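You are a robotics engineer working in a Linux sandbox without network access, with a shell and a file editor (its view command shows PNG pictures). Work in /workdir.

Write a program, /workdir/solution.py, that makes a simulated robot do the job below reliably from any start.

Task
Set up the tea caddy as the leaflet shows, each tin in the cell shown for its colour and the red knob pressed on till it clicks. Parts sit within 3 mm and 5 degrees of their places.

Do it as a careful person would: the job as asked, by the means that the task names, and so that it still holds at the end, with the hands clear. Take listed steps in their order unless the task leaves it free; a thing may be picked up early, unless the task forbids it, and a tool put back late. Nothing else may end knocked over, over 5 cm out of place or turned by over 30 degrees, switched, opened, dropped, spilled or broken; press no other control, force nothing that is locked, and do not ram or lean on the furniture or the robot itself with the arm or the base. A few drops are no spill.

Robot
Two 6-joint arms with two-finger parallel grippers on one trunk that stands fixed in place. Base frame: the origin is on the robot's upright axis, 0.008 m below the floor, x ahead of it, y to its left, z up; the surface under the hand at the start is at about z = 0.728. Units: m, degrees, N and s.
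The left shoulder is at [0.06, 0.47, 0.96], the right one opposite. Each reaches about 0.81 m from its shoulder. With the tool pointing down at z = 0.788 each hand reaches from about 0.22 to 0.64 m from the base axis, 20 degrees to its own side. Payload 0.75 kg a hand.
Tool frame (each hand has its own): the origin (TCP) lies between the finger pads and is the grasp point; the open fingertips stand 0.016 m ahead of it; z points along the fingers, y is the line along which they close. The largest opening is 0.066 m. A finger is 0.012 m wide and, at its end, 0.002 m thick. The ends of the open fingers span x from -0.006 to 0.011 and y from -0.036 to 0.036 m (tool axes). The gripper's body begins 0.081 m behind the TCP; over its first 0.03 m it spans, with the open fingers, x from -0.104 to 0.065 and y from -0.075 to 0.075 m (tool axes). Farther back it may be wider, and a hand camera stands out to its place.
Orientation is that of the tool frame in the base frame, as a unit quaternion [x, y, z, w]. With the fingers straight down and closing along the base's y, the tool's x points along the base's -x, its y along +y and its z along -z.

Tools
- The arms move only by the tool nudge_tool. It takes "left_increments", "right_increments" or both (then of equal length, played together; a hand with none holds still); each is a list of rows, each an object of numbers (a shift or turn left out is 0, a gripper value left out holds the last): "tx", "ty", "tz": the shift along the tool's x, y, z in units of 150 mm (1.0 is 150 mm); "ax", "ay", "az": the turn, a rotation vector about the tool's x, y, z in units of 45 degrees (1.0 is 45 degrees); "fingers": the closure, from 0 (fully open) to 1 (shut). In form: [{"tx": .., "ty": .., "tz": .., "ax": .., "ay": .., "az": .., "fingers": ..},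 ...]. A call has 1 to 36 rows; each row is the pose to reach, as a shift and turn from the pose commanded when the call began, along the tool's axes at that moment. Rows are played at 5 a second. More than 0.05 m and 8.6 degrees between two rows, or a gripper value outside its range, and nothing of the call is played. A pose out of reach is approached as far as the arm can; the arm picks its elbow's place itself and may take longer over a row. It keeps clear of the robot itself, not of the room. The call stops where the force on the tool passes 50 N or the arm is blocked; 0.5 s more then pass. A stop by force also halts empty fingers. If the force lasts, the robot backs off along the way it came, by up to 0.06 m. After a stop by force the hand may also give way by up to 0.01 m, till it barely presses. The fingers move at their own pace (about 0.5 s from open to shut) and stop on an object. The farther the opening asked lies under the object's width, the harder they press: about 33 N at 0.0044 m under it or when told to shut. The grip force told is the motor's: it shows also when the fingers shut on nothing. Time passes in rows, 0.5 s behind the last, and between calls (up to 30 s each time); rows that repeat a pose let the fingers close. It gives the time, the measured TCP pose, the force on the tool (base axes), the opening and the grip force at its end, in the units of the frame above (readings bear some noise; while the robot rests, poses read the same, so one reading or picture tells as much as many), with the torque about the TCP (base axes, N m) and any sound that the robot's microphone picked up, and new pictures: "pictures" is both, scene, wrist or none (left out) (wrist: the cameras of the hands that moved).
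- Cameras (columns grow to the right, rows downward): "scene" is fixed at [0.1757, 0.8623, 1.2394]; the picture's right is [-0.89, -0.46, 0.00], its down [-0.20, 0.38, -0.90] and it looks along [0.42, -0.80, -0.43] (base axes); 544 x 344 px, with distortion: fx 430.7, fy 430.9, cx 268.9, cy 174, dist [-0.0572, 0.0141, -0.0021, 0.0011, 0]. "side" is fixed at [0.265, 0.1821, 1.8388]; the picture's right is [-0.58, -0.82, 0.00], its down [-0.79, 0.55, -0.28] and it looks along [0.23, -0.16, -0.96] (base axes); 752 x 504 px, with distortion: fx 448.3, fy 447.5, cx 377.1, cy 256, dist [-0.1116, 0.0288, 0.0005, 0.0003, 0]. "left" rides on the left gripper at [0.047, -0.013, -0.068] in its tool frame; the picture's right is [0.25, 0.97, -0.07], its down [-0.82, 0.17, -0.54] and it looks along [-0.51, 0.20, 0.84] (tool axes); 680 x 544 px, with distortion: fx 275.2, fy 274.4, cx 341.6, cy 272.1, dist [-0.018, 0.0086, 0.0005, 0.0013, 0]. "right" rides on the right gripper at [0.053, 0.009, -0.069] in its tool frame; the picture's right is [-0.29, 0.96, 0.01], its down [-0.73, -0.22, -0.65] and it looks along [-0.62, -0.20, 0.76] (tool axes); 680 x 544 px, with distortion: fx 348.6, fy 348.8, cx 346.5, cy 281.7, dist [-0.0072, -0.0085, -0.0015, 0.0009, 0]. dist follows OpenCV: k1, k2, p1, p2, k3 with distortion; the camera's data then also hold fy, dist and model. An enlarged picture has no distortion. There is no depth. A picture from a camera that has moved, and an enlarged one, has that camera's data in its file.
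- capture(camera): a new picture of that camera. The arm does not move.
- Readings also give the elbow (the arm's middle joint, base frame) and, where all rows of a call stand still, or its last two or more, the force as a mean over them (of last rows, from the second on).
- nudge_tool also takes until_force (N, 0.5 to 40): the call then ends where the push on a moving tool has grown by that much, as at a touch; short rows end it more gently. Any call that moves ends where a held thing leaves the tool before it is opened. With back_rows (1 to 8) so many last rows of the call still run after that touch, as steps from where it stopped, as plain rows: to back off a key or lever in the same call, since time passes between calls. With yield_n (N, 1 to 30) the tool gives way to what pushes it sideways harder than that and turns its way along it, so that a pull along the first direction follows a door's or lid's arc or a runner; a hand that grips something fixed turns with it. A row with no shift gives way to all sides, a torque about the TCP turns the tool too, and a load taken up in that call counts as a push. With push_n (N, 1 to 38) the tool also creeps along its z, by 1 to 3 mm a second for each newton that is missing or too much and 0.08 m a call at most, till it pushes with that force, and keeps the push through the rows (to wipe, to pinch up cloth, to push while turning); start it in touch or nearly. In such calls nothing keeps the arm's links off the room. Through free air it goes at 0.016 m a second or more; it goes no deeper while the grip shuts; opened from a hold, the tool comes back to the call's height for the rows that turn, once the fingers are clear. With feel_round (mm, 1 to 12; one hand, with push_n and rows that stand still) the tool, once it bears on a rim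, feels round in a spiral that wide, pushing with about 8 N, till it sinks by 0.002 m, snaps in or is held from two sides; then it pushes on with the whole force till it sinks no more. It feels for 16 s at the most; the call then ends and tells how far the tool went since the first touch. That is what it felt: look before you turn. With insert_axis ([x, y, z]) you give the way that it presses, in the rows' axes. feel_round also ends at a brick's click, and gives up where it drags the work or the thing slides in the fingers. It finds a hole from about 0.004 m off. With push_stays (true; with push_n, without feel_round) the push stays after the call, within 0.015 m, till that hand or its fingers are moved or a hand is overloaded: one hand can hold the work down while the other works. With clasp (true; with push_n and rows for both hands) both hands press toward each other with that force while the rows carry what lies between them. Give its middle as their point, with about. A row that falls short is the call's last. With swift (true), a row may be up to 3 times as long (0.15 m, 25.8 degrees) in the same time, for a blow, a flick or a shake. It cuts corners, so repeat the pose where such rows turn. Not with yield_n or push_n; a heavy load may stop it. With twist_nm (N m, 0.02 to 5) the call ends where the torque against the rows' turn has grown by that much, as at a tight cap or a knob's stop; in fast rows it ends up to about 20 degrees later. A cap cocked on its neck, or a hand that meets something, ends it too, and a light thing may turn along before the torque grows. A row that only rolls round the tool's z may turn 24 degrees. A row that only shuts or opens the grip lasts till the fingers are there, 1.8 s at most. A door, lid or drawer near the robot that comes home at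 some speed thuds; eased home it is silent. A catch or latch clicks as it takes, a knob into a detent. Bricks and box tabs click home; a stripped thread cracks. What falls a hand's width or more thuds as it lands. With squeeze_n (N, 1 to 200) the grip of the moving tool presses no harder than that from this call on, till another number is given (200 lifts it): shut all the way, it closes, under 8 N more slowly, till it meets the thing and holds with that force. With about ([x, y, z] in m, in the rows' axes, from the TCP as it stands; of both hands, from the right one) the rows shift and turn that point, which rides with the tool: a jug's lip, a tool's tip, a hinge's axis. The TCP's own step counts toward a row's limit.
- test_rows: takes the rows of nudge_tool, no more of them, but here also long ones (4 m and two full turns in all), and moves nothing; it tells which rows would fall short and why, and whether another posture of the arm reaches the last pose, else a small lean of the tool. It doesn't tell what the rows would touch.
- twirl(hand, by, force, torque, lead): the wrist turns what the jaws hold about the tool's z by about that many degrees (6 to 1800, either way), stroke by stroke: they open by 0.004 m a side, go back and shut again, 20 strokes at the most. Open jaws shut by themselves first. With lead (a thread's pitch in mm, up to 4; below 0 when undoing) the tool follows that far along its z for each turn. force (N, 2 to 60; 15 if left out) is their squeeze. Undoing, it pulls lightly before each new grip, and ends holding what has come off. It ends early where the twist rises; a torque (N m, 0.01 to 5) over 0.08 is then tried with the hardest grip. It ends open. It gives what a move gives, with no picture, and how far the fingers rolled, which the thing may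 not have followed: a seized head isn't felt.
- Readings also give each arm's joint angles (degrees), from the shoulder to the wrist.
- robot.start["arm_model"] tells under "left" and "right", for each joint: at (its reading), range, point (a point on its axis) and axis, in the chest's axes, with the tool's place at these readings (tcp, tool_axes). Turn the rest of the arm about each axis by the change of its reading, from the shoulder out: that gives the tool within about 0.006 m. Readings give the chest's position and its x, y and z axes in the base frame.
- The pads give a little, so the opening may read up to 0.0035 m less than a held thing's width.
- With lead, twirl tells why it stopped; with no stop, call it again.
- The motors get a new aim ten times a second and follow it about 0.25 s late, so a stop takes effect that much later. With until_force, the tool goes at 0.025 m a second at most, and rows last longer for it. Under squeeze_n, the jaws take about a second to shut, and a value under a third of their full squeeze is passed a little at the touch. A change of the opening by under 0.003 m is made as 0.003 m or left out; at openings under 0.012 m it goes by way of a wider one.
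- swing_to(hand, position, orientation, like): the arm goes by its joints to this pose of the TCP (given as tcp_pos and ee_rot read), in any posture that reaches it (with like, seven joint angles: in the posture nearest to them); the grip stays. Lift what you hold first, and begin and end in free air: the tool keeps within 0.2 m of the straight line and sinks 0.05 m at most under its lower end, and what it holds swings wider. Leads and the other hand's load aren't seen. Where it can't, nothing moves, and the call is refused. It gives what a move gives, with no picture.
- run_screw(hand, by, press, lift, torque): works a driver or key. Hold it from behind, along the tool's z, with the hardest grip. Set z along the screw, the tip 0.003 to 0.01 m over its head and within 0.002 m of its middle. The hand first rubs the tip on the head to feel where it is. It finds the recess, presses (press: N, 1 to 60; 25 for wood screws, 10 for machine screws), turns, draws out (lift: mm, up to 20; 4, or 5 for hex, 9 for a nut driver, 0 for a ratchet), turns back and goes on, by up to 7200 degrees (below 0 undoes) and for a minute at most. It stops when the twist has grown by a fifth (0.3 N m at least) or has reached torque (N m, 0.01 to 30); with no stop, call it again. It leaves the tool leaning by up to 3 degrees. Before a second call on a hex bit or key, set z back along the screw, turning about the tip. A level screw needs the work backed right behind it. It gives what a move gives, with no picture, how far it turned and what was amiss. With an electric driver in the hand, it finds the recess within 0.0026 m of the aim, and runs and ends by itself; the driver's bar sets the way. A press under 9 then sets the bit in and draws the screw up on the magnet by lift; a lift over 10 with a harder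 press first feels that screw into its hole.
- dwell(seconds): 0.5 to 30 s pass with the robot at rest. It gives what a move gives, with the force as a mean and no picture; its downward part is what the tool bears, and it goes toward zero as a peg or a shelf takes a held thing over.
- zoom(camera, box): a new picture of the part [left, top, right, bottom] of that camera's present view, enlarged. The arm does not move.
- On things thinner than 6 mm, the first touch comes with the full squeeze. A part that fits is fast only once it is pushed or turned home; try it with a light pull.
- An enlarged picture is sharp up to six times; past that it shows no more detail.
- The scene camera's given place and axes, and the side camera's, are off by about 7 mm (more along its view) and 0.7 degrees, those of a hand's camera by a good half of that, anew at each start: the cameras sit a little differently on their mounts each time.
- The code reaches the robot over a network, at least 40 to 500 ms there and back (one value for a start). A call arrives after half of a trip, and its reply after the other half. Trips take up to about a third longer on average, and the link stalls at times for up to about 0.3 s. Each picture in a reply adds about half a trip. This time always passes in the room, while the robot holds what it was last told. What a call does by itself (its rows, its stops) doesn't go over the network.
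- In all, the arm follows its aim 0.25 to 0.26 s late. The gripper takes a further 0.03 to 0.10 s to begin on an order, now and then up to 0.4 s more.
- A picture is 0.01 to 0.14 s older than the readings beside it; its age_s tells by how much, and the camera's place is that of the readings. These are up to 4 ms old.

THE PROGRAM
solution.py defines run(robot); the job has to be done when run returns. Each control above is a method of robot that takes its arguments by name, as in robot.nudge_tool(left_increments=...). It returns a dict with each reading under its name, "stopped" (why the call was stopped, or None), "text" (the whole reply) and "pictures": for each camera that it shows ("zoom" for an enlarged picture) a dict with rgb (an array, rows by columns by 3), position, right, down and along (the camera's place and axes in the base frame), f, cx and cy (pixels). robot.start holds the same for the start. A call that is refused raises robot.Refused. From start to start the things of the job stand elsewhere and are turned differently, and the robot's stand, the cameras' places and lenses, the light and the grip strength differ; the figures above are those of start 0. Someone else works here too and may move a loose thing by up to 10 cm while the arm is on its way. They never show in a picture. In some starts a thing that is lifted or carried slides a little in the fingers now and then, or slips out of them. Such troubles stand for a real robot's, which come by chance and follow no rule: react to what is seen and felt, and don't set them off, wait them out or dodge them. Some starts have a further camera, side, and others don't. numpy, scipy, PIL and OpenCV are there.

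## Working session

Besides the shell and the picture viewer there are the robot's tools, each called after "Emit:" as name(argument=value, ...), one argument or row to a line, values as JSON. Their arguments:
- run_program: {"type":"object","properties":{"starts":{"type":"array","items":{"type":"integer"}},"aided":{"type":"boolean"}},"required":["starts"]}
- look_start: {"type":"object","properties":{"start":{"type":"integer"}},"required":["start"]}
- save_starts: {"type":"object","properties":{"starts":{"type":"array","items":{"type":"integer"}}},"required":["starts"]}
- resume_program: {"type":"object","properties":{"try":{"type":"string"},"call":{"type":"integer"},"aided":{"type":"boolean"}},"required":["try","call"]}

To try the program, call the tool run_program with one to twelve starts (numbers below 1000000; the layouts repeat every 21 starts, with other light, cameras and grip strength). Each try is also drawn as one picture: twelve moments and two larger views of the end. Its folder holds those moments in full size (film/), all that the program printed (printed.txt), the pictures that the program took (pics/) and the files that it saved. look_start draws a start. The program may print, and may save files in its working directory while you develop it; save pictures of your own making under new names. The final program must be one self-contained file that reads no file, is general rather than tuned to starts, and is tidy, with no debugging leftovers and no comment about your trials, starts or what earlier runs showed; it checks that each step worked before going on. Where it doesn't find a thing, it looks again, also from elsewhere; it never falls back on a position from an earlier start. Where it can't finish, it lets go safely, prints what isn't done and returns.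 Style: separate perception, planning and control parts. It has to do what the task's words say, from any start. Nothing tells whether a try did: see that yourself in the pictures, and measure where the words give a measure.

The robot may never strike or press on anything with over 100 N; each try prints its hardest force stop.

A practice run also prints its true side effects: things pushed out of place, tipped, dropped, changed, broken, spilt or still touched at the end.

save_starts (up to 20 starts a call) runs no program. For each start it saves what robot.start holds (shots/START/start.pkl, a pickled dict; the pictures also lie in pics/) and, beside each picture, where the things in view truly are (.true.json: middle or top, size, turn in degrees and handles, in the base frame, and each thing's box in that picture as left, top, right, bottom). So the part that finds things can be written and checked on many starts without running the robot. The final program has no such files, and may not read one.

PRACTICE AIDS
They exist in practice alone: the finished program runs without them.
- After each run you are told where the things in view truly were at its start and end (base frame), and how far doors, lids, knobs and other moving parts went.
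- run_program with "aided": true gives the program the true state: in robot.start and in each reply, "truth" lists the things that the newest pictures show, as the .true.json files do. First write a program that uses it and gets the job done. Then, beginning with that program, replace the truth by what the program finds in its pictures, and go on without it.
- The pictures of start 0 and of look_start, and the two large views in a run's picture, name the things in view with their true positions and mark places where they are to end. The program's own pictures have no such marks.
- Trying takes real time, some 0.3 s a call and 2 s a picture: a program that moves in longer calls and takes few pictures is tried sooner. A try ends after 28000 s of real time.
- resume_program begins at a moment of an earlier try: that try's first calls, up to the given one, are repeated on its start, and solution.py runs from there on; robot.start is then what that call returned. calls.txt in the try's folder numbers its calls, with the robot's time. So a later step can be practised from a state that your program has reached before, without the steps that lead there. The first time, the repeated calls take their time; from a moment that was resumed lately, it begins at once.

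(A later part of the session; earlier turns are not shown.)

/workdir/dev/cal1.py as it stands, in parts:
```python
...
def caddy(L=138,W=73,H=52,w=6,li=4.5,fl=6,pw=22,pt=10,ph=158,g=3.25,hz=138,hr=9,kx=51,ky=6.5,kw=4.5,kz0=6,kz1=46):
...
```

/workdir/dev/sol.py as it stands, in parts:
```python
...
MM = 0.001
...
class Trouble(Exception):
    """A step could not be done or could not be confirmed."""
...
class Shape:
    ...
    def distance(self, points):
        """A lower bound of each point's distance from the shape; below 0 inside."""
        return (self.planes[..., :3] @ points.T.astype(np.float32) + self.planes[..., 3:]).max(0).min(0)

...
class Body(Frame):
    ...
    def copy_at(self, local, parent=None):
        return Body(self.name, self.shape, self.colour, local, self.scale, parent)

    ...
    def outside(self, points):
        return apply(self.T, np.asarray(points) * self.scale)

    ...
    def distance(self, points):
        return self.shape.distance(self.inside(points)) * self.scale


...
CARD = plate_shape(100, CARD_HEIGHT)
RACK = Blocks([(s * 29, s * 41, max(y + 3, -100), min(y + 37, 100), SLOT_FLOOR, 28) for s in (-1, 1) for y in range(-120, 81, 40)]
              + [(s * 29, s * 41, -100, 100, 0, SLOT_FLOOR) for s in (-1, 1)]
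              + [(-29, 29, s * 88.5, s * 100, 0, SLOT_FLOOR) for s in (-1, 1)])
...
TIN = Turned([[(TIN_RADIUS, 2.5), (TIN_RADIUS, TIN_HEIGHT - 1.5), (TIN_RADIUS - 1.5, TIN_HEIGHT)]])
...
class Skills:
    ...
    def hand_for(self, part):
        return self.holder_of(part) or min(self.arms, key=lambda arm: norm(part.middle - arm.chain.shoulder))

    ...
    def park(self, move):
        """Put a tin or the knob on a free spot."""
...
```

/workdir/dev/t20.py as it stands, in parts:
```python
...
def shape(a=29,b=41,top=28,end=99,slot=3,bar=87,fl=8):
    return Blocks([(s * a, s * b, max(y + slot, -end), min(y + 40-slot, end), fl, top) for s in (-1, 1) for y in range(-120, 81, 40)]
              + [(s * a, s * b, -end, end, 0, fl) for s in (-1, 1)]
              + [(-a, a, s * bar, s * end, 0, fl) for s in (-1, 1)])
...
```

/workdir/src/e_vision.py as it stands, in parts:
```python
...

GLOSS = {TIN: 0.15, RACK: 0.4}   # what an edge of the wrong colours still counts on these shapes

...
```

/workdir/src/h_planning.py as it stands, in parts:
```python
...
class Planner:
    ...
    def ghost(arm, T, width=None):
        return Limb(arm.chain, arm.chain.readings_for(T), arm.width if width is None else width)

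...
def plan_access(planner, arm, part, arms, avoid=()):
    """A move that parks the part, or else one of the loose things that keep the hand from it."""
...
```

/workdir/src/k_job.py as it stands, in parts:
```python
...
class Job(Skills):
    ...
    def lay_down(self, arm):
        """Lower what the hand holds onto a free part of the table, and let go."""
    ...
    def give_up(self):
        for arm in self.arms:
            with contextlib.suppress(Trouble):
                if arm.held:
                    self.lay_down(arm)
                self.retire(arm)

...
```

```bash
cd /workdir && cat src/k_job.py
```

```text
# =============================================================================
# The job
# =============================================================================

ATTEMPTS = 10


class Job(Skills):
    def __init__(self, robot):
        super().__init__(robot)
        self.shots, self.surveyed, self.order, self.bench, self.rack_home = [], False, None, None, None

    # ---- getting to know the scene ----

    def survey(self):
        """Look over the table with both hands; each further survey adds pictures from other places."""
        world, again = self.world, len(self.shots) // (2 * len(SURVEY))
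        aside = 0.05 * bool(again) * turn(Z * 2.1 * again) @ X
        for arm in self.arms:
            self.rig.reset_aim(arm)
        for arm in sorted(self.arms, key=lambda a: -a.tool.p[2]):
            self.retire(arm)
        for arm in self.arms:
            for eye, target, roll, width in SURVEY:
                self.look_from(arm, eye + aside / 2, target + 2 * aside[:2], roll, width * MM)
                self.shots.append(self.eyes.shot(arm))
            self.retire(arm)
        shots = self.shots[-4 * len(SURVEY):]
        if world.caddy.lost:
            for arm in self.arms:
                calibrate_mount(arm.chain, [shot for shot in shots if shot.limb.chain is arm.chain])
            calibrate_arms([arm.chain for arm in self.arms], shots, world)
        for arm in self.arms:
            arm.place()
        readings = [order for order in (read_leaflet(shot.view, world) for shot in shots) if order]
        self.order = max(readings, key=readings.count, default=self.order)
        find_lost(Search([shot.view for shot in shots], world), world)
        if world.missing or not self.order:
            raise Trouble(f"the {world.missing[0].name if world.missing else 'leaflet'} isn't found")
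        self.shots, self.surveyed = [], True

    # ---- keeping the caddy within reach ----

    def clear_bench(self):
        """Stand aside the tins and the knob where they would be too close to the caddy."""
        ghost = self.world.caddy.copy_at(self.bench)
        for _ in range(6):
            near = [b for b in self.world.small if ghost.distance(b.outside(b.shape.skin)).min() < 35 * MM]
            if not near:
                return
            arm = self.hand_for(near[0])
            if arm.held:
                self.lay_down(arm)
            self.park(plan_access(self.planner, arm, near[0], self.users_of(near[0]), [ghost]))
        raise Trouble("there is no room for the caddy")

    def users_of(self, part):
        """The hands that have to reach a parked part."""
        return list({self.hand_for(part), self.left}) if part is self.world.knob else [self.hand_for(part)]

    def bring_caddy(self):
        """Both hands have to reach all of the caddy from above; bring it near, and back if it gets moved."""
        def on_bench():
            return self.bench is not None and np.all(np.abs(difference(self.bench, caddy.T)) < spreads(20, 9))

        caddy = self.world.caddy
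        for _ in range(4):
            if not on_bench():
                self.bench = work_place(self.planner, caddy)
            if on_bench():
                return
            self.clear_bench()
            free = [arm for arm in self.arms if not arm.held]
            plan = len(free) == 2 and plan_carry(self.planner, caddy, self.bench)
            if plan:
                self.carry(caddy, *plan)
            elif len(free) == 2:
                move = plan_drawing_near(self.planner, caddy)
                self.slide(move.arm, caddy, move.poses[-1])
            else:
                self.slide(free[0], caddy, self.bench)

    # ---- dividers, card and tins ----

    def align(self, arm, focus, optional=()):
        """Measure where the held part and the caddy are, with both cameras."""
        self.check_hold(arm)
        views = self.eyes.views(arm) + self.eyes.views(self.rig.other(arm), focus)
        self.track_held(arm, views, {self.world.caddy: PUSHED}, optional)

    def post_watcher(self, move, focus):
        """Put the other hand's camera on the focus points, out of the way of the move and across its own camera's view."""
        hand = self.planner.ghost(move.arm, move.poses[-1] @ move.grip, move.target.width)
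        if not self.watch(self.rig.other(move.arm), focus, crowd=move.arm.bodies + hand.bodies, ignore=[move.part],
                          along=hand.tool.T[:3, 1]):
            raise Trouble(f"no place from which to watch the {move.part.name}")

    def leave_seated(self, move, seat, spread):
        """Let go, back off and return how far the part sits from its seat, in the seat's axes."""
        arm, part, caddy = move.arm, move.part, self.world.caddy
        self.check_hold(arm)
        self.let_go(arm, move.target.width, caddy)
        part.local = seat
        self.move_by(arm, 45 * MM * Z)
        views = self.eyes.views(arm) + self.eyes.views(self.rig.other(arm), part.outside(part.shape.vertices))
        self.eyes.track(views, {caddy: PUSHED, part: spread}, least=0.3)
        return difference(seat, part.local)

    def insert(self, arm, seat, depth, foot, focus):
        """Guide the held plate's foot into grooves whose mouths lie `depth` above its seat."""
        plate, caddy, rig = arm.held, self.world.caddy, self.rig

        def goal(rise):
            return caddy.T @ shift(rise * Z) @ seat @ inverse(plate.local)

        self.align(arm, focus)
        for slack in np.linspace(3, 5, 4) * MM:
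            rig.settle(arm, goal(depth + 7 * MM), 2.5 * MM, apply(plate.local, foot))
            self.align(arm, focus)
            rig.settle(arm, goal(depth + 2.5 * MM), 1.1 * MM, apply(plate.local, foot))
            if rig.feed(arm, goal(-0.5 * MM), -Z, plate.local[:3, 3]) < slack:
                rig.relax(arm)
                self.align(arm, focus, [plate])
                if rig.feed(arm, goal(slack - MM), -Z, plate.local[:3, 3]) < slack:
                    return
        raise Trouble(f"the {plate.name} doesn't go in")

    def plan_plate(self, plate, target):
        """A move for a divider or the card; first the rack is drawn near, or a fallen one is passed from hand to hand."""
        arm, rack = self.hand_for(plate), self.world.rack
        move = plan_move(self.planner, arm, plate, target, 10)
        if move is None and plate.parent is rack and plate.upright:
            self.rack_home = rack.T if self.rack_home is None else self.rack_home
            self.slide(arm, rack, nearer_rack(self.planner, arm, rack, plate, target))
        move = move or plan_move(self.planner, arm, plate, target)
        if move is None:
            if not arm.held:
                self.pick(plan_lift(self.planner, arm, plate))
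            move = plan_exchange(self.planner, arm, self.rig.other(arm), target)
            self.travel(arm, move.poses[0] @ inverse(plate.local))
            self.check_hold(arm)
            self.track_held(arm, self.eyes.views(arm), {})
            self.take_over(move.arm, move.grip, move.source)
        return move

    def slot_in(self, plate, seat):
        """Lower a divider or the card into its grooves."""
        caddy = self.world.caddy
        foot = np.outer((-1, 0, 1), X) * plate.shape.vertices[:, 0].max() * plate.scale

        def seated():
            return plate.parent is caddy and plate.upright and any(
                np.abs(apply(plate.local, foot) - apply(T, foot)).max() < 2.8 * MM for T in spun(seat, 2))

        if seated():
            return
        depth = RIM * MM * caddy.scale - seat[2, 3]
        hover = ((POST_TOP if plate.shape is LONG else RIM) * caddy.scale + 12) * MM
        move = self.plan_plate(plate, Station(twins(plate, caddy.T @ seat), hover * Z, thickness_of(plate) + 8 * MM))
        seat = inverse(caddy.T) @ move.poses[-1]
        focus = apply(move.poses[-1], np.vstack([foot + (depth + rise * MM) * Z for rise in (3, 25)]))
        self.fetch(move)
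        self.post_watcher(move, focus)
        self.insert(move.arm, seat, depth, foot, focus)
        if apply(twist(self.leave_seated(move, seat, SEATED)), foot)[:, 2].max() > 2.5 * MM:
            raise Trouble(f"the {plate.name} isn't down")

    def return_rack(self):
        rack = self.world.rack
        if self.rack_home is not None and norm(rack.p - self.rack_home[:3, 3]) > 25 * MM:
            self.slide(self.left, rack, self.rack_home)

    def plan_small(self, arm, part, target):
        """A move for a tin or the knob; things are first stood elsewhere if that gives a better grip."""
        for bound in (20,) * 4 if part.parent else (4, 8, 12, 20, 20):
            move = plan_move(self.planner, arm, part, target, bound)
            if move:
                return move
            giver = self.hand_for(part)
            self.park(giver is not arm and plan_handover(self.planner, giver, arm, part, target)
                      or plan_access(self.planner, giver, part, self.users_of(part)))
        raise Trouble(f"no grip for the {part.name}")

    def off_middle(self, tin, cell):
        return norm(tin.local[:3, 3] - cell[:3, 3]) if tin.parent is self.world.caddy and tin.upright else np.inf

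    def stand_in(self, tin, cell):
        """Stand a tin in its cell, and take it up again while it stands too far from the middle."""
        for within in (1.3, 1.5, 1.7, 1.9, 2.2):
            if self.off_middle(tin, cell) > within * MM:
                self.lower_tin(tin, cell)
        if self.off_middle(tin, cell) > 2.6 * MM:
            raise Trouble(f"the {tin.name} stands off the middle of its cell")

    def lower_tin(self, tin, cell):
        arm, caddy, rig = self.hand_for(tin), self.world.caddy, self.rig
        inside = self.off_middle(tin, cell) < 15 * MM
        target = Station(spun(caddy.T @ cell), (TIN_HEIGHT * tin.scale + 20) * MM * Z, thickness_of(tin) + 8 * MM)
        move = self.plan_small(arm, tin, target)
        seat = inverse(caddy.T) @ move.poses[-1]
        focus = apply(move.poses[-1], corners((-18, -18, 55), (18, 18, TIN_HEIGHT)) * MM * tin.scale)

        def goal(rise):
            return shift(rise * Z) @ caddy.T @ seat @ inverse(tin.local)

        (self.pick if inside else self.fetch)(move)
        self.post_watcher(move, focus)
        if not inside:
            self.align(arm, focus)
            for rise in (target.way_out[2] - 5 * MM, RIM * MM):
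                rig.settle(arm, goal(rise), 2.5 * MM, tin.local[:3, 3])
        rig.settle(arm, goal(7 * MM), 2.5 * MM, tin.local[:3, 3])
        self.align(arm, focus, [tin])
        for within in np.geomspace(0.8, 2, 9) * MM:
            rig.follow({arm: arm.line(goal(2 * MM))})
            if norm(difference(shift(2 * MM * Z) @ caddy.T @ seat, tin.T)[:3] * (1, 1, 0.5)) < within:
                break
        self.leave_seated(move, seat, IN_CELL)

    def check_tins(self, limits):
        """Measure all the tins, since later work may have shifted one; each round has its limit (mm)."""
        caddy, tins = self.world.caddy, [self.world.tins[colour] for colour in self.order]
        cells = dict(zip(tins, self.world.seats(TIN)))
        for tin in sorted(tins, key=lambda tin: not self.holder_of(tin)):
            if self.off_middle(tin, cells[tin]) > 15 * MM:
                self.stand_in(tin, cells[tin])
        for limit in limits:
            lids = np.array([tin.at(0, 0, TIN_HEIGHT + 2) for tin in tins])
            for arm in self.arms:
                self.watch(arm, lids, 0.26, 50, self.rig.other(arm).bodies)
            self.eyes.track(self.eyes.views(self.left, lids) + self.eyes.views(self.right, lids),
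                            {caddy: PUSHED, **dict.fromkeys(tins, 0.5 * IN_CELL)}, tins)
            shifted = [tin for tin in tins if self.off_middle(tin, cells[tin]) > limit * MM]
            for tin in shifted:
                self.stand_in(tin, cells[tin])
            if not shifted:
                return

    # ---- the handle ----

    def lead_through(self, move, face):
        """Lead the rod through the post whose near face lies at this x of the caddy.

        The caddy slides away when the rod catches, so each stretch is checked by eye.
        """
        arm, rod, caddy, rig = move.arm, move.part, self.world.caddy, self.rig
        seat, tip = inverse(caddy.T) @ move.poses[-1], ROD_LENGTH * MM * rod.scale * Z
        depth, shoulder = face * MM * caddy.scale - apply(seat, tip)[0], (ROD_STUB + 3) * MM * rod.scale
        focus = caddy.outside(corners((face + 3, -10, HOLE - 10), (face + 40, 10, HOLE + 10)) * MM)

        def to_go():
            return (inverse(caddy.T) @ rod.T - seat)[0, 3]

        def goal(back):
            aside = min(catches // 2, 1.5) * MM * turn(X * 2.4 * catches) @ Z * (back > depth - shoulder - 10 * MM)
            return caddy.T @ shift(back * X + aside) @ seat @ inverse(rod.local)

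        self.post_watcher(move, focus)
        self.align(arm, focus)
        for catches in range(8):
            if to_go() > depth:
                rig.settle(arm, goal(depth + 7 * MM), 2.5 * MM, apply(rod.local, tip))
                self.align(arm, focus)
            rig.settle(arm, goal(min(to_go() + 5 * MM, depth + 2.5 * MM)), 1.1 * MM, apply(rod.local, tip))
            aimed = to_go()
            while to_go() < aimed + 3.5 * MM:
                if to_go() < 3 * MM:
                    return
                aimed = depth - shoulder - 5 * MM if to_go() > depth - shoulder else to_go() - 60 * MM
                aimed = aimed if aimed > 6 * MM else -0.5 * MM
                rig.feed(arm, goal(aimed), -caddy.T[:3, 0], apply(rod.local, tip))
                rig.relax(arm)
                self.align(arm, focus, [rod])
        raise Trouble("the rod doesn't go in")

    def plan_rod(self):
        """The two hands' moves with the rod; a fallen one is first drawn clear, and a badly held one laid down."""
        rod = self.world.rod
        for _ in range(4):
            moves = plan_threading(self.planner, self.world.caddy, rod)
            if moves:
                return moves
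            if self.right.held:
                self.lay_down(self.right)
            elif self.world.rod_to_go is None:
                move = plan_drawing_clear(self.planner, rod)
                self.slide(move.arm, rod, move.poses[-1])
        raise Trouble("no grip for the rod")

    def thread_rod(self):
        """The right hand leads the rod through its post; the left takes it over and leads it through the other."""
        world, caddy, rod, left, right = self.world, self.world.caddy, self.world.rod, self.left, self.right
        if rod.parent is caddy and world.rod_to_go is not None and world.rod_to_go < 5:
            return
        if not left.held:
            first, second = self.plan_rod()
            if first:
                (self.fetch if world.rod_to_go is None else self.pick)(first)
                right.exit = unit(first.target.way_out), (first.poses[-1] @ first.grip)[:3, 3] + first.target.way_out
                self.lead_through(first, LENGTH + POST)
            rod.local = rod.local @ pose(turn(Z * yaw_of(inverse(rod.T) @ second.poses[-1])))
            above = Station([rod.T], -45 * MM * (rod.T @ second.grip)[:3, 2], second.target.width)
            if right.held:
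                self.take_over(left, second.grip, above)
            else:
                self.reach_for(left, rod, second.grip, above, LYING_ROUND)
                self.take(left, rod, second.grip)
                left.exit = None
        move = plan_rod_home(self.planner, caddy, rod)
        seat = inverse(caddy.T) @ move.poses[-1]
        self.lead_through(move, -LENGTH)
        self.leave_seated(move, seat, THREADED)

    def touch(self, arm, part, z, facing):
        """Bring the fingertips close to the end face of the rod or the knob."""
        move, rod = plan_touch(self.planner, arm, part, z, facing), self.world.rod
        grip = inverse(part.T) @ move.poses[0] @ move.grip
        self.hover(arm, part.T @ grip, move.source.way_out, OPENING)
        self.eyes.track(self.eyes.views(arm), {self.world.caddy: PUSHED, rod: THREADED}, [rod])
        self.rig.grip({arm: move.source.width})
        self.rig.settle(arm, shift(0.1 * move.source.way_out) @ part.T @ grip, 1.5 * MM)
        return grip

    def slip_on(self, on_stub):
        """Feel lightly for the stub with the knob's bore; on_stub gives the tool's pose at a distance from home."""
        left, knob, rod, axis = self.left, self.world.knob, self.world.rod, self.world.rod.T[:3, 2]
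        for misses in range(7):
            self.check_hold(left)
            self.track_held(left, self.eyes.views(left), {self.world.caddy: PUSHED, rod: THREADED}, [rod, knob], 0.3)
            aside = shift(min(misses // 2, 2) * MM * turn(axis * 2.4 * misses) @ Z)
            self.rig.settle(left, aside @ on_stub(15 * MM), 0.9 * MM, knob.local[:3, 3])
            if self.rig.feed(left, aside @ on_stub(4 * MM), -axis, knob.local[:3, 3], force=2.0, stride=4 * MM) < 3 * MM:
                return
            self.move_by(left, 14 * MM * axis)
        raise Trouble("the knob doesn't go onto the rod")

    def squeeze_handle(self, goals):
        """Press knob and rod together ever harder, until the knob clicks."""
        rig, axis = self.rig, self.world.rod.T[:3, 2]
        joints = {arm: arm.line(goal)[-1] for arm, goal in goals.items()}
        try:
            for force in (0, 2, *range(4, 29, 3)):
                rig.ease({arm: arm.pressing_aim(-force * arm.chain.side * axis, q=q) for arm, q in joints.items()})
                if rig.clicks or rig.reply["left_force"] @ axis > 33:
                    break
        finally:
            rig.relax(*self.arms)

    def fit_knob(self):
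        """The left hand presses the knob on while the right one backs the rod's head."""
        rig, left, right = self.rig, self.left, self.right
        caddy, knob, rod = self.world.caddy, self.world.knob, self.world.rod
        seat = shift((ROD_LENGTH - ROD_STUB) * MM * rod.scale * Z)

        def home():
            """The rod's pose when its head lies against the post."""
            return rod.T @ shift(difference(rod.local, rod_seat(caddy))[2] * Z)

        def on_stub(back):
            return home() @ shift(back * Z) @ seat @ inverse(knob.local)

        if knob.parent is not rod:
            target = Station(spun(home() @ seat), 50 * MM * rod.T[:3, 2], thickness_of(knob) + 16 * MM, crowd=pressing_room())
            move = self.plan_small(left, knob, target)
            seat = inverse(home()) @ move.poses[-1]
            focus = apply(move.poses[-1], corners((-14, -14, 2), (14, 14, 50)) * MM)
            self.fetch(move)
            self.post_watcher(move, focus)
            self.align(left, focus)
            rig.settle(left, on_stub(32 * MM), 2 * MM, knob.local[:3, 3])
            self.align(left, focus)
            backing = self.touch(right, rod, 0, -1)
            rig.feed(right, home() @ shift(-MM * Z) @ backing, rod.T[:3, 2], force=1.5)
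            rig.clicks = 0
            self.slip_on(on_stub)
            self.squeeze_handle({left: on_stub(3 * MM), right: home() @ backing})
            self.let_go(left, target.width, rod)
            knob.local = seat
        elif not rig.clicks:
            backing, pressing = self.touch(right, rod, 0, -1), self.touch(left, knob, KNOB_HEIGHT, 1)
            self.squeeze_handle({left: home() @ knob.local @ pressing, right: home() @ backing})
        for arm in self.arms:
            self.withdraw(arm)
        if not rig.clicks:
            self.eyes.track(self.eyes.views(left), {caddy: PUSHED, knob: THREADED})
            raise Trouble("the knob hasn't clicked")

    def clear_hands(self):
        for arm in self.arms:
            self.retire(arm)

    # ---- the order of the work, and what to do about trouble ----

    def steps(self):
        """The steps in the leaflet's order: a description, the action and the part that it needs."""
        world = self.world
        shorts = sorted(world.shorts, key=lambda plate: norm(plate.p - self.left.chain.shoulder))
        plates = zip([*shorts, world.long, world.card], [*world.seats(SHORT), *world.seats(LONG), *world.seats(CARD)])
        tins = zip([world.tins[colour] for colour in self.order], world.seats(TIN))
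        return [*((f"slot in the {plate.name}", partial(self.slot_in, plate, seat), plate) for plate, seat in plates),
                ("put the rack back", self.return_rack, None),
                *((f"stand the {tin.name} in its cell", partial(self.stand_in, tin, seat), tin) for tin, seat in tins),
                ("centre the tins", partial(self.check_tins, (1.8, 2.1, 2.4)), None),
                ("thread the rod", self.thread_rod, world.rod), ("press on the knob", self.fit_knob, world.knob),
                ("check the tins", partial(self.check_tins, (2.9,)), None), ("take the hands away", self.clear_hands, None)]

    def prepare(self, part):
        """Before work on a part, the hands hold nothing else, nor by a grip that keeps failing, and the caddy is near."""
        for arm in self.arms:
            failing = self.planner.variety and part.shape in (TIN, KNOB)
            if arm.held and (arm.held is not part or failing or (part is self.world.knob and arm is self.right)):
                self.park(plan_access(self.planner, arm, arm.held, self.users_of(arm.held)))
        if self.world.knob.parent is not self.world.rod and (part is self.world.knob or self.world.rod_to_go is None):
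            self.bring_caddy()

    def recover(self, trouble, part):
        """Back out of the work and find out how things stand now."""
        if isinstance(trouble, Stopped):
            self.part_hands()
        for arm in sorted(self.arms, key=lambda arm: bool(arm.held)):
            if arm.held:
                with contextlib.suppress(Unseen):
                    self.check_hold(arm)
            self.withdraw(arm)
        if not self.surveyed:
            return
        body = next(iter(self.world.missing), trouble.body if isinstance(trouble, Unseen) else part)
        if body and not self.holder_of(body):
            self.review(body)

    def attempt(self, action, part=None):
        troubles = []
        while len(troubles) < ATTEMPTS:
            repeats = sum(str(trouble) == str(troubles[-1]) for trouble in troubles[:-1])
            self.planner.variety = min(repeats, 3)
            try:
                if troubles:
                    self.recover(troubles[-1], part)
                if part:
                    self.prepare(part)
                return action()
            except Trouble as trouble:
                troubles.append(trouble)
                print(f"Trouble: {trouble}.")
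        raise troubles[-1]

    def lay_down(self, arm):
        """Lower what the hand holds onto a free part of the table, and let go."""
        part, width = arm.held, min(arm.width + 20 * MM, OPENING)
        self.withdraw(arm)
        if arm is not self.left or part is not self.world.rod:
            low = part.outside(part.shape.vertices)[:, 2].min()
            for spot in free_spots(self.planner, part, [arm]):
                goal = shift(spot[:3, 3] - (*part.outside(part.shape.centre)[:2], low)) @ arm.tool.T
                if arm.chain.strain(goal) < 1 and self.planner.route(arm, shift(45 * MM * Z) @ goal):
                    self.hover(arm, goal, 45 * MM * Z)
                    self.rig.feed(arm, goal, -Z, force=2.0)
                    break
        self.let_go(arm, width)

    def give_up(self):
        for arm in self.arms:
            with contextlib.suppress(Trouble):
                if arm.held:
                    self.lay_down(arm)
                self.retire(arm)

    def work(self):
        steps = [("find the parts and set up the caddy", self.survey, None)]
        try:
            self.attempt(self.survey)
            steps = self.steps()
            while steps:
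                self.attempt(*steps[0][1:])
                steps.pop(0)
            print("The caddy is set up, and the knob has clicked.")
        except Trouble as trouble:
            self.give_up()
            print(f"Stopped because {trouble}. Not done: {', '.join(name for name, _, _ in steps)}.")


def run(robot):
    Job(robot).work()
```

```bash
cd /workdir && cat build.py dev/live.py && cat dev/hooks.py && cat dev/mockall.sh dev/s.sh dev/ed.py
```

```text
import glob,sys
s=''.join(open(f).read() for f in sorted(glob.glob('/workdir/src/*.py')))
open('/workdir/dev/sol.py','w').write(s); compile(s,'sol','exec')
if sys.argv[1:]==['final']: open('/workdir/solution.py','w').write(s)
else: open('/workdir/solution.py','w').write("import sys; sys.path.insert(0,'/workdir/dev')\nfrom live import run\n")
print(len(s.splitlines()),'lines')
from hooks import *
for n in ['survey','carry','slot_in','stand_in','park','slide','watch','thread_rod','fit_knob','touch','take','let_go','review','recover','check_tins','slip_on','lay_down','squeeze_handle','give_up']: announce(n)
def where(e): return '<'.join(f.name for f in traceback.extract_tb(e.__traceback__)[::-1] if 'sol.py' in f.filename and f.name!='attempt')
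_ca=sol.calibrate_arms
def ca(chains,shots,w): pickle.dump((shots,),open('shots.pkl','wb')); return _ca(chains,shots,w)
sol.calibrate_arms=ca
def pr(s):
    e=sys.exc_info()[1]; s=re.sub(r'stopped in row.*left the tool.*','DROP',s); s=f'{G.n} {s[:90]} '+(where(e)[:32] if e and s[0]=='T' else ''); log('PRINT',s); print(s.replace("isn't where it was expected","unseen").replace('Trouble: the','').replace('Trouble: ',''),end='| ')
sol.print=pr
def a_gone(eyes,r,c,views,bodies,update=False):
    if r or update: log('  gone',[b.name for b in r],'of',len(bodies))
    if r and G.pics and views: pickle.dump((views,bodies,eyes.world),open(f'gone_{G.n:04d}.pkl','wb')); mont([draw(x,bodies=eyes.world.known) for x in views],min(len(views),3),f'gone_{G.n:04d}.jpg')
wrapm(Eyes,'gone',a_gone)
wrapm(Search,'accept',lambda s,r,c,b:log('  found',b.name,v(b.p/MM),v(rotvec(b.T[:3,:3])/DEG)))
wrapm(Job,'leave_seated',lambda j,r,c,m,*a:log('SEATED',m.part.name,v(r/U)))
import os,json,re
CFG=json.load(open('/workdir/dev/plan.json')).get((re.findall(r'start(\d+)',os.getcwd()) or [''])[-1],{})
_follow=Rig.follow
def follow(rig,paths,widths=None):
    st=[f.name for f in traceback.extract_stack()]
    for arm,path in paths.items():
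        for d in CFG.get('drop',[]):
            if arm.held and d[0] in arm.held.name and d[1] in st:
                CFG['drop'].remove(d); _follow(rig,{arm:path[:max(1,int(len(path)*d[2]))]}); log('TESTDROP',d,v(arm.held.middle/MM))
                rig.grip({arm:min(arm.width+.012,.066)}); rig.grip({arm:0}); raise Stopped('TEST')
    _follow(rig,paths,widths)
Rig.follow=follow
def a_locate(s,r,c,b):
    if G.pics and G.n>40: pickle.dump((s.views,b,s.world,c),open(f'loc_{G.n:04d}.pkl','wb')); mont([draw(x,bodies=[b],scene=s.world.known) for x in s.views],3,f'loc_{G.n:04d}.jpg')
wrapm(Search,'locate',a_locate,lambda s,b:b.T)
def run(robot):
    P,job,step=begin(robot); mock=type(robot).__name__=='Mock'
    try:
        if step==0: job.attempt(job.survey)
        if step<=1: job.plan=[(n,getattr(a,'func',a).__name__,getattr(a,'args',()),p) for n,a,p in job.steps()]
        for k in range(max(step,1),len(job.plan)+1):
            if k not in CFG.get('steps',[k]): continue
            if not mock and k>step: job.rig._call(P.dwell,seconds=.5); checkpoint(job,k)
            n,a,args,p=job.plan[k-1]; job.attempt(partial(getattr(job,a),*args),p)
        print('DONE',G.n,end=' ')
    except Trouble as e: print('GAVE UP',end=' '); job.give_up()
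    except Exception as e: log(traceback.format_exc()); print('CRASH',traceback.format_exc()[-400:])
    if not mock: pickle.dump(job.world,open('world.pkl','wb'))
    if G.truth and not mock:
        try: judge(robot,job.world)
        except Exception as e: print('nojudge',repr(e)[:60])
def judge(robot,w):
    tr={}
    for c in robot.start['pictures']:
        for t in robot.capture(camera=c).get('truth',[]): tr[t['name']+str(t['centre'])]=t
    nm=lambda n:{'tea caddy':'caddy','tea menu card':'card','caddy handle':'rod','handle knob':'knob'}.get(n,NAMES.get(n.split()[0],'')+' tin' if 'tin' in n else n)
    B=[b for b in w.group(w.caddy) if any(nm(t['name'])==b.name for t in tr.values())]
    Q=np.array([min((np.array(t['centre']) for t in tr.values() if nm(t['name'])==b.name),key=lambda c:norm(c-b.middle)) for b in B])
    P=apply(inverse(w.caddy.T),[b.middle for b in B]); p,q=P-P.mean(0),Q-Q.mean(0)
    a=np.arctan2(np.cross(q,p)[:,2].sum(),(q*p)[:,:2].sum()); L=q@turn(Z*a).T; ref=[k for k,b in enumerate(B) if b.shape in(CADDY,SHORT,LONG)]
    W=np.array([min((apply(T,b.shape.centre*b.scale) for T in w.seats(b.shape)),key=lambda c:norm(c-m),default=m) for b,m in zip(B,P)])
    L+=(W-L)[ref].mean(0); T=[k for k,b in enumerate(B) if b.shape is TIN]
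    for k,b in enumerate(B): log('JUDGE',b.name,'true',v((L-W)[k]/MM),'belief',v((P-W)[k]/MM))
    e=np.linalg.norm((L-W)[:,:2],axis=1)/MM; print(f'JUDGE n={len(B)} worst {B[e.argmax()].name} {e.max():.1f}',end=' ')
    if T: print('tinbelief %.1f'%np.linalg.norm((L-P)[T,:2]/MM,axis=1).max())
import sys,pickle,glob,time,traceback,functools
import sol; from truthy import *
sys.path.insert(0,'/workdir'); from mont import mont
np.set_printoptions(suppress=True,linewidth=200,precision=1)
_l=open('/workdir/dev/lib.py').read(); exec(_l[_l.index('def draw'):])
class G: forces=[]; n=0; t=0; log=None; truth=None; pics=True; dump=False; job=None
def log(*a): print(f'{G.n} {G.t:.0f}s',*a,file=G.log,flush=True)
def v(x): return '['+' '.join(f'{k:.1f}' for k in x)+']'
U=spreads(1,1)
class Proxy:
    def __init__(s,r): s.r=r; s.start=r.start; s.Refused=r.Refused
    def __getattr__(s,k):
        if k.startswith('__'): raise AttributeError(k)
        def f(**kw):
            G.n+=1; r=getattr(s.r,k)(**kw); G.t=r.get('time',G.t)
            if r.get('truth'): G.truth=r['truth']
            odd=[l for l in r.get('text','').split('\n') if l and not l.startswith(('left_','right_','time','chest','truth')) and 'allow a turn' not in l]
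            if odd and k in('nudge_tool','swing_to','dwell'): log('!!',str(odd)[:300],r.get('left_tcp_pos'),r.get('right_tcp_pos'))
            return r
        return f
    def __reduce__(s): return (int,())
def wrapm(cls,name,after=None,before=None):
    f=getattr(cls,name)
    @functools.wraps(f)
    def g(self,*a,**k):
        c=before(self,*a,**k) if before else None
        r=f(self,*a,**k)
        if after: after(self,r,c,*a,**k)
        return r
    setattr(cls,name,g)
def a_play(rig,r,c,aims,widths=None,**k):
    who=[f.name for f in traceback.extract_stack()[:-2] if f.name not in('g','follow')][-1]
    for a in aims: log('   .',who,a.name[0],len(aims[a]),v(a.tool.p/MM),'over',v((a.chain.forward(a.aim)-a.chain.forward(a.neutral(a.q)))[:3,3]/MM),'w',round(a.width/MM,1),'F',v(rig.reply[a.name+'_force']))
wrapm(Rig,'play',a_play)
def a_settle(rig,r,n,arm,goal,within=0,points=PINCH,*a,**k): log('  settle',G.n-n,v(np.reshape(apply(arm.tool.T,points)-apply(goal,points),(-1,3)).mean(0)/MM),v(difference(goal,arm.tool.T)[3:]/DEG))
wrapm(Rig,'settle',a_settle,lambda *a,**k:G.n)
def a_feed(rig,r,n,arm,goal,way,point=PINCH,*a,**k): log('  feed',G.n-n,v((apply(arm.tool.T,point)-apply(goal,point))/MM))
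wrapm(Rig,'feed',a_feed,lambda *a,**k:G.n)
def a_fit(eyes,fit,c,views,loose,*a,**k):
    who=[f.name for f in traceback.extract_stack()[:-2] if f.name not in('g','track')][-1]
    log('  fit',who,*[f'| {f.name} {"%d %.2f"%fit.support(f) if f in loose else ""} {v(difference(s,f.local)/U)}' for f,s in zip(fit.frames,fit.starts)])
    if G.dump or G.pics and min(fit.support(b)[1] for b in loose)<.4 and who!='find_in_hand': pickle.dump((views,list(loose),eyes.world),open(f'dump_{G.n:04d}.pkl','wb'))
    if G.pics: mont([draw(x,fit) for x in views],min(len(views),3),f'fit_{G.n:04d}.jpg')
wrapm(Eyes,'fit',a_fit)
def announce(name):
    def before(job,*a,**k): log(name.upper(),*[x.name for x in a if hasattr(x,'name')])
    wrapm(Job,name,None,before)
def checkpoint(job,step):
    pickle.dump((job,step,G.n),open(f'ck_{G.t:.1f}_{G.n}.pkl','wb')); log('CHECKPOINT',step)
def begin(robot):
    G.log=open('log.txt','w'); P=Proxy(robot); step=0
    if type(robot).__name__=='Mock': G.job=robot.job; G.job.rig.robot=P; G.n=0; return P,G.job,1
    if robot.start.get('time',1)>0:
        for f in sorted(glob.glob(f'/workdir/runs/*/ck_{robot.start["time"]:.1f}_*.pkl'))[::-1]:
            job,step,G.n=pickle.load(open(f,'rb'))
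            if norm(np.subtract(job.rig.reply['left_tcp_pos'],robot.start['left_tcp_pos']))<.002: break
        job.rig.robot=job.eyes.robot=P; job.world.trunk.shape=TRUNK
        for b in job.world.things:
            b.shape={'caddy':CADDY,'knob':KNOB,'rod':ROD,'card':CARD,'short divider':SHORT,'long divider':LONG,'rack':RACK,"rod's rest":REST}.get(b.name,TIN)
    else: job=Job(P)
    G.job=job; return P,job,step

import copyreg
_S={id(getattr(sol,n)):n for n in 'CADDY KNOB ROD CARD SHORT LONG RACK REST TIN TRUNK'.split()}
def _shape(n): return getattr(sol,n)
def _red(s): return (_shape,(_S[id(s)],)) if id(s) in _S else object.__reduce_ex__(s,2)
for _c in(Blocks,Turned): copyreg.pickle(_c,_red)
cd /workdir/dev; python3 mock.py 0 1 2 3 4 5 6 7 8 9 > /tmp/m1.txt 2>&1 & python3 mock.py 10 11 12 13 14 15 16 17 18 19 > /tmp/m2.txt 2>&1; wait; cat /tmp/m1.txt /tmp/m2.txt | sed -E 's/([a-z ]{4,6} [0-9]+ \[[^]]*\]; )*([a-z ]{4,6} [0-9]+) \[[^]]*\];/\2/'
awk -v a=$2 -v b=$3 '$1>=a && $1<=b' /workdir/runs/$1/log.txt | cut -c1-${4:-200} | sed 's/| hand.*//; s/over \[[^]]*\]//; s/^\([0-9]*\) [0-9]*s/\1/; s/  */ /g; s/-0\.0/0/g; s/ 0\.0/ 0/g'
import glob
def _f(f,a):
    f='/workdir/'+f
    if a not in open(f).read():
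        c=[g for g in glob.glob('/workdir/src/*.py') if a in open(g).read()]
        if len(c)==1 and 'src/' in f: return c[0]
        print('!! NOT FOUND',f,repr(a[:70])); return None
    return f
def sub(f,a,b,n=1):
    f=_f(f,a)
    if f: s=open(f).read(); open(f,'w').write(s.replace(a,b) if n==0 else s.replace(a,b,n))
def cut(f,a,b,new=''):
    f=_f(f,a)
    if f:
        s=open(f).read(); i=s.index(a); j=len(s) if b is None else s.find(b,i)
        if j<0: print('!! END NOT FOUND',f,repr(b[:70])); open('/tmp/lost_edit.txt','w').write(new)
        else: open(f,'w').write(s[:i]+new+s[j:])
def app(f,s): open('/workdir/'+f,'a').write(s)
```

```bash
cd /workdir && echo '{}' > dev/plan.json && cp -r src bak/9 && PYTHONPATH=. python3 - <<'E'
from dev.ed import *
sub('src/e_vision.py','GLOSS = {TIN: 0.15, RACK: 0.4}','GLOSS = {TIN: 0.15, CARD: 0.25, RACK: 0.4}')
sub('src/k_job.py','ATTEMPTS = 10\n','ATTEMPTS = 10\nFAULTS = (Trouble, ValueError, LookupError, cv2.error)   # a degenerate picture or fit counts as trouble too\n')
sub('src/k_job.py','''            except Trouble as trouble:
                troubles.append''','''            except FAULTS as trouble:
                troubles.append''')
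sub('src/k_job.py','''        except Trouble as trouble:
            self.give_up()''','''        except FAULTS as trouble:
            self.give_up()''')
sub('src/k_job.py','''            with contextlib.suppress(Trouble):
                if arm.held:''','''            with contextlib.suppress(*FAULTS):
                if arm.held:''')
E
python3 build.py && bash dev/mockall.sh | cut -c1-220
```

```text
2825 lines
## 0 l 46 lean 21 r 21 lean 0 DONE 362 sim 818s calls 362 cpu 16s
## 1 l 38 lean 14 r 17 lean 0 DONE 402 sim 905s calls 402 cpu 18s
## 2 l 46 lean 21 r 21 lean 0 DONE 380 sim 847s calls 380 cpu 18s
## 3 l 24 lean 14 r 19 lean 0 DONE 381 sim 823s calls 381 cpu 19s
## 4 l 25 lean 0 r 22 lean 0 DONE 394 sim 857s calls 394 cpu 15s
## 5 l 52 lean 28 r 26 lean 0 DONE 392 sim 837s calls 392 cpu 16s
## 6 l 43 lean 21 r 25 lean 0 DONE 405 sim 878s calls 405 cpu 18s
## 7 l 25 lean 21 r 24 lean 10 DONE 387 sim 855s calls 387 cpu 18s
## 8 l 45 lean 28 r 21 lean 0 DONE 399 sim 850s calls 399 cpu 14s
## 9 l 18 lean 7 r 26 lean 0 DONE 372 sim 816s calls 372 cpu 15s
## 10 l 34 lean 21 r 25 lean 0 DONE 377 sim 799s calls 377 cpu 17s
## 11 l 34 lean 14 r 30 lean 0 DONE 401 sim 848s calls 401 cpu 17s
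## 12 l 45 lean 21 r 18 lean 0 DONE 379 sim 813s calls 379 cpu 16s
## 13 l 41 lean 28 r 23 lean 0 DONE 388 sim 844s calls 388 cpu 17s
## 14 l 22 lean 7 r 26 lean 0 DONE 378 sim 809s calls 378 cpu 18s
## 15 l 41 lean 21 r 24 lean 0 DONE 374 sim 820s calls 374 cpu 17s
## 16 l 34 lean 21 r 20 lean 0 DONE 385 sim 821s calls 385 cpu 17s
## 17 8  caddy unseen. take<pick<slide<bring_caddy<prep| GAVE UP sim 22s calls 11 cpu 1s
## 18 78 re is no room for the caddy. clear_bench<bring_caddy<prepare| GAVE UP sim 125s calls 80 cpu 3s
## 19 l 23 lean 7 r 26 lean 0 DONE 378 sim 804s calls 378 cpu 17s
```

```bash
cd /workdir/dev && cat mock.py && python3 mock.py 18 && ls -t /tmp | head -5; grep -E "PARK|PRINT|TAKE" log.txt 2>/dev/null | head -30
```

```text
import os,sys,time
os.makedirs('/tmp/mock'+sys.argv[1],exist_ok=True); os.chdir('/tmp/mock'+sys.argv[1])
import live; from hooks import *
Eyes.views=lambda *a,**k:[]; Eyes.track=lambda *a,**k:[]; Eyes.gone=Eyes.prefer=Eyes.lies_otherwise=lambda *a,**k:[]; G.pics=False; sol.ATTEMPTS=1
class Mock:
    class Refused(Exception): pass
    def __init__(s,st):
        s.job=offline(st); s.job.surveyed=True; s.start=s.job.rig.reply; s.t=0
        s.cmd={a.name:a.chain.forward(a.aim) for a in s.job.arms}; s.w={a.name:.066 for a in s.job.arms}; s.q={a.name:a.q for a in s.job.arms}
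    def reply(s):
        r=dict(stopped=None,text='',time=s.t)
        for a in s.job.arms:
            n=a.name; aim=a.chain.solve(s.cmd[n]); aim=aim+DROOP*a.chain.levers(aim); q=s.q[n]=np.clip(s.q[n],aim-FRICTION,aim+FRICTION); T=a.chain.forward(q)
            j=np.zeros(7); j[MOVING_JOINTS]=q*a.chain.signs/DEG
            r.update({n+'_joint angles':j,n+'_tcp_pos':T[:3,3],n+'_ee_rot':Rotation.from_matrix(T[:3,:3]).as_quat(),n+'_gripper_width':s.w[n],n+'_force':[0,0,0],n+'_wrist_torque':[0,0,0]})
        return r
    def dwell(s,seconds): return s.reply()
    def swing_to(s,hand,position,orientation,like): s.cmd[hand]=pose(Rotation.from_quat(orientation).as_matrix(),position); return s.reply()
    def nudge_tool(s,**k):
        for a in s.job.arms:
            rows=k.get(a.name+'_increments')
            if rows:
                Ts=[pose()]+[twist(np.array([r.get(c,0) for c in'tx ty tz ax ay az'.split()])*np.repeat([.15,45*DEG],3)) for r in rows]
                for A,B in zip(Ts,Ts[1:]): d=difference(A,B); assert norm(d[:3])<.05 and norm(d[3:])<8.6*DEG,d
                s.cmd[a.name]=s.cmd[a.name]@Ts[-1]; n=len(rows)
                if 'fingers' in rows[-1]:
                    p=apply(a.tool.T,PINCH)[None]; near=[b for b in s.job.world.things if b.distance(p)[0]<.002]
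                    s.w[a.name]=max([(1-rows[-1]['fingers'])*.066]+[(.01 if abs(a.tool.T[:3,1]@b.T[:3,0])>.5 else .044*b.scale) if b.shape is CADDY else thickness_of(b) for b in near[:1]])
        s.t+=n*.2+.8; return s.reply()
def sq(job,goals):
    ax=job.world.rod.T[:3,2]; job.rig.clicks=1
    for a,g in goals.items():
        q=a.line(g)[-1]; L=Limb(a.chain,a.pressing_aim(-22*a.chain.side*ax,q=q),a.width); print(a.name[0],'%.0f'%(Obstacles([job.world.trunk],0).gap(L.outer,.09)/MM),'lean %.0f'%(np.arccos(abs(g[:3,2]@ax))/DEG),end=' ')
Job.squeeze_handle=sq
for st in map(int,sys.argv[1:]):
    t=time.time(); m=Mock(st); print('##',st,end=' '); live.run(m); print(f'sim {m.t:.0f}s calls {G.n} cpu {time.time()-t:.0f}s',flush=True)
## 18 78 re is no room for the caddy. clear_bench<bring_caddy<prepare| GAVE UP sim 125s calls 80 cpu 3s
mock18
bash_jobs.1000
bash_tool_7339a1e6-976c-4fd4-a5ad-f5df3c0e19f8
m1.txt
m2.txt
```

```bash
cd /workdir/dev && grep -E "PARK|PRINT|TAKE|LET_GO|feed " /tmp/mock18/log.txt | cut -c1-130 | head -40
```

```text
0 0s PARK
2 6s TAKE right knob
7 15s    . feed r 2 [383.4 -179.0 749.0] over [-2.2 -4.4 -5.9] w 27.8 F [0.0 0.0 0.0]
8 16s    . feed r 3 [383.2 -179.2 743.0] over [-2.2 -4.4 -5.9] w 27.8 F [0.0 0.0 0.0]
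9 18s    . feed r 3 [383.2 -179.2 736.6] over [1.7 -1.0 -3.2] w 27.8 F [0.0 0.0 0.0]
9 18s   feed 3 [-0.0 -0.0 -0.0]
10 19s LET_GO right
13 22s PARK
15 26s TAKE right knob
20 34s    . feed r 2 [383.0 -179.4 748.6] over [-3.4 -3.0 -5.9] w 27.8 F [0.0 0.0 0.0]
21 36s    . feed r 3 [382.7 -179.6 742.4] over [-3.4 -3.1 -5.8] w 27.8 F [0.0 0.0 0.0]
22 37s    . feed r 3 [383.1 -179.3 736.5] over [0.5 0.4 -3.2] w 27.8 F [0.0 0.0 0.0]
22 37s   feed 3 [0.2 -0.1 -0.1]
23 38s LET_GO right
26 42s PARK
28 45s TAKE right knob
33 53s    . feed r 2 [383.4 -179.0 749.1] over [-3.4 -3.0 -5.9] w 27.8 F [0.0 0.0 0.0]
34 55s    . feed r 3 [383.3 -179.1 743.3] over [-3.4 -3.1 -5.9] w 27.8 F [0.0 0.0 0.0]
35 56s    . feed r 3 [382.9 -179.5 736.5] over [-3.4 -3.1 -5.8] w 27.8 F [0.0 0.0 0.0]
35 56s   feed 3 [-0.2 -0.3 -0.1]
36 57s LET_GO right
39 61s PARK
41 65s TAKE right knob
46 73s    . feed r 2 [383.0 -179.3 748.8] over [-3.4 -3.0 -5.9] w 27.8 F [0.0 0.0 0.0]
47 74s    . feed r 3 [382.8 -179.5 742.8] over [-3.4 -3.1 -5.9] w 27.8 F [0.0 0.0 0.0]
48 75s    . feed r 3 [382.3 -180.0 736.1] over [-3.4 -3.1 -5.8] w 27.8 F [0.0 0.0 0.0]
48 75s   feed 3 [-0.4 -0.7 -0.3]
49 77s LET_GO right
52 80s PARK
54 84s TAKE right knob
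59 92s    . feed r 2 [383.0 -179.3 748.8] over [-3.4 -3.0 -5.9] w 27.8 F [0.0 0.0 0.0]
60 93s    . feed r 3 [382.8 -179.6 742.8] over [-3.4 -3.1 -5.9] w 27.8 F [0.0 0.0 0.0]
61 95s    . feed r 3 [382.1 -179.7 736.1] over [-4.7 -1.7 -5.8] w 27.8 F [0.0 0.0 0.0]
61 95s   feed 3 [-0.6 -0.4 -0.3]
62 96s LET_GO right
65 99s PARK
67 103s TAKE right knob
72 111s    . feed r 2 [383.1 -178.7 749.1] over [-3.4 -3.0 -5.9] w 27.8 F [0.0 0.0 0.0]
73 112s    . feed r 3 [383.2 -179.3 743.1] over [-2.2 -4.4 -5.9] w 27.8 F [0.0 0.0 0.0]
74 114s    . feed r 3 [382.8 -179.7 736.4] over [-2.2 -4.5 -5.8] w 27.8 F [0.0 0.0 0.0]
```

```bash
cd /workdir && PYTHONPATH=. python3 - <<'E'
from dev.ed import *
cut('src/k_job.py','''        ghost = self.world.caddy.copy_at(self.bench)
''','''        raise Trouble("there is no room''','''        ghost, parked = self.world.caddy.copy_at(self.bench), []
        for _ in range(8):
            near = [b for b in self.world.small if b not in parked and ghost.distance(b.outside(b.shape.skin)).min() < 35 * MM]
            if not near:
                return
            arm = self.hand_for(near[0])
            if arm.held:
                self.lay_down(arm)
            move = plan_access(self.planner, arm, near[0], [arm], [ghost])
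            self.park(move)
            parked.append(move.part)
''')
E
python3 build.py && cd dev && python3 mock.py 18 4 1 3 6
```

```text
2827 lines
## 18 l 35 lean 21 r 25 lean 0 DONE 392 sim 836s calls 392 cpu 16s
## 4 l 25 lean 0 r 22 lean 0 DONE 394 sim 857s calls 394 cpu 14s
## 1 l 38 lean 14 r 17 lean 0 DONE 402 sim 905s calls 402 cpu 16s
## 3 l 24 lean 14 r 19 lean 0 DONE 381 sim 823s calls 381 cpu 18s
## 6 l 43 lean 21 r 25 lean 0 DONE 405 sim 878s calls 405 cpu 19s
```

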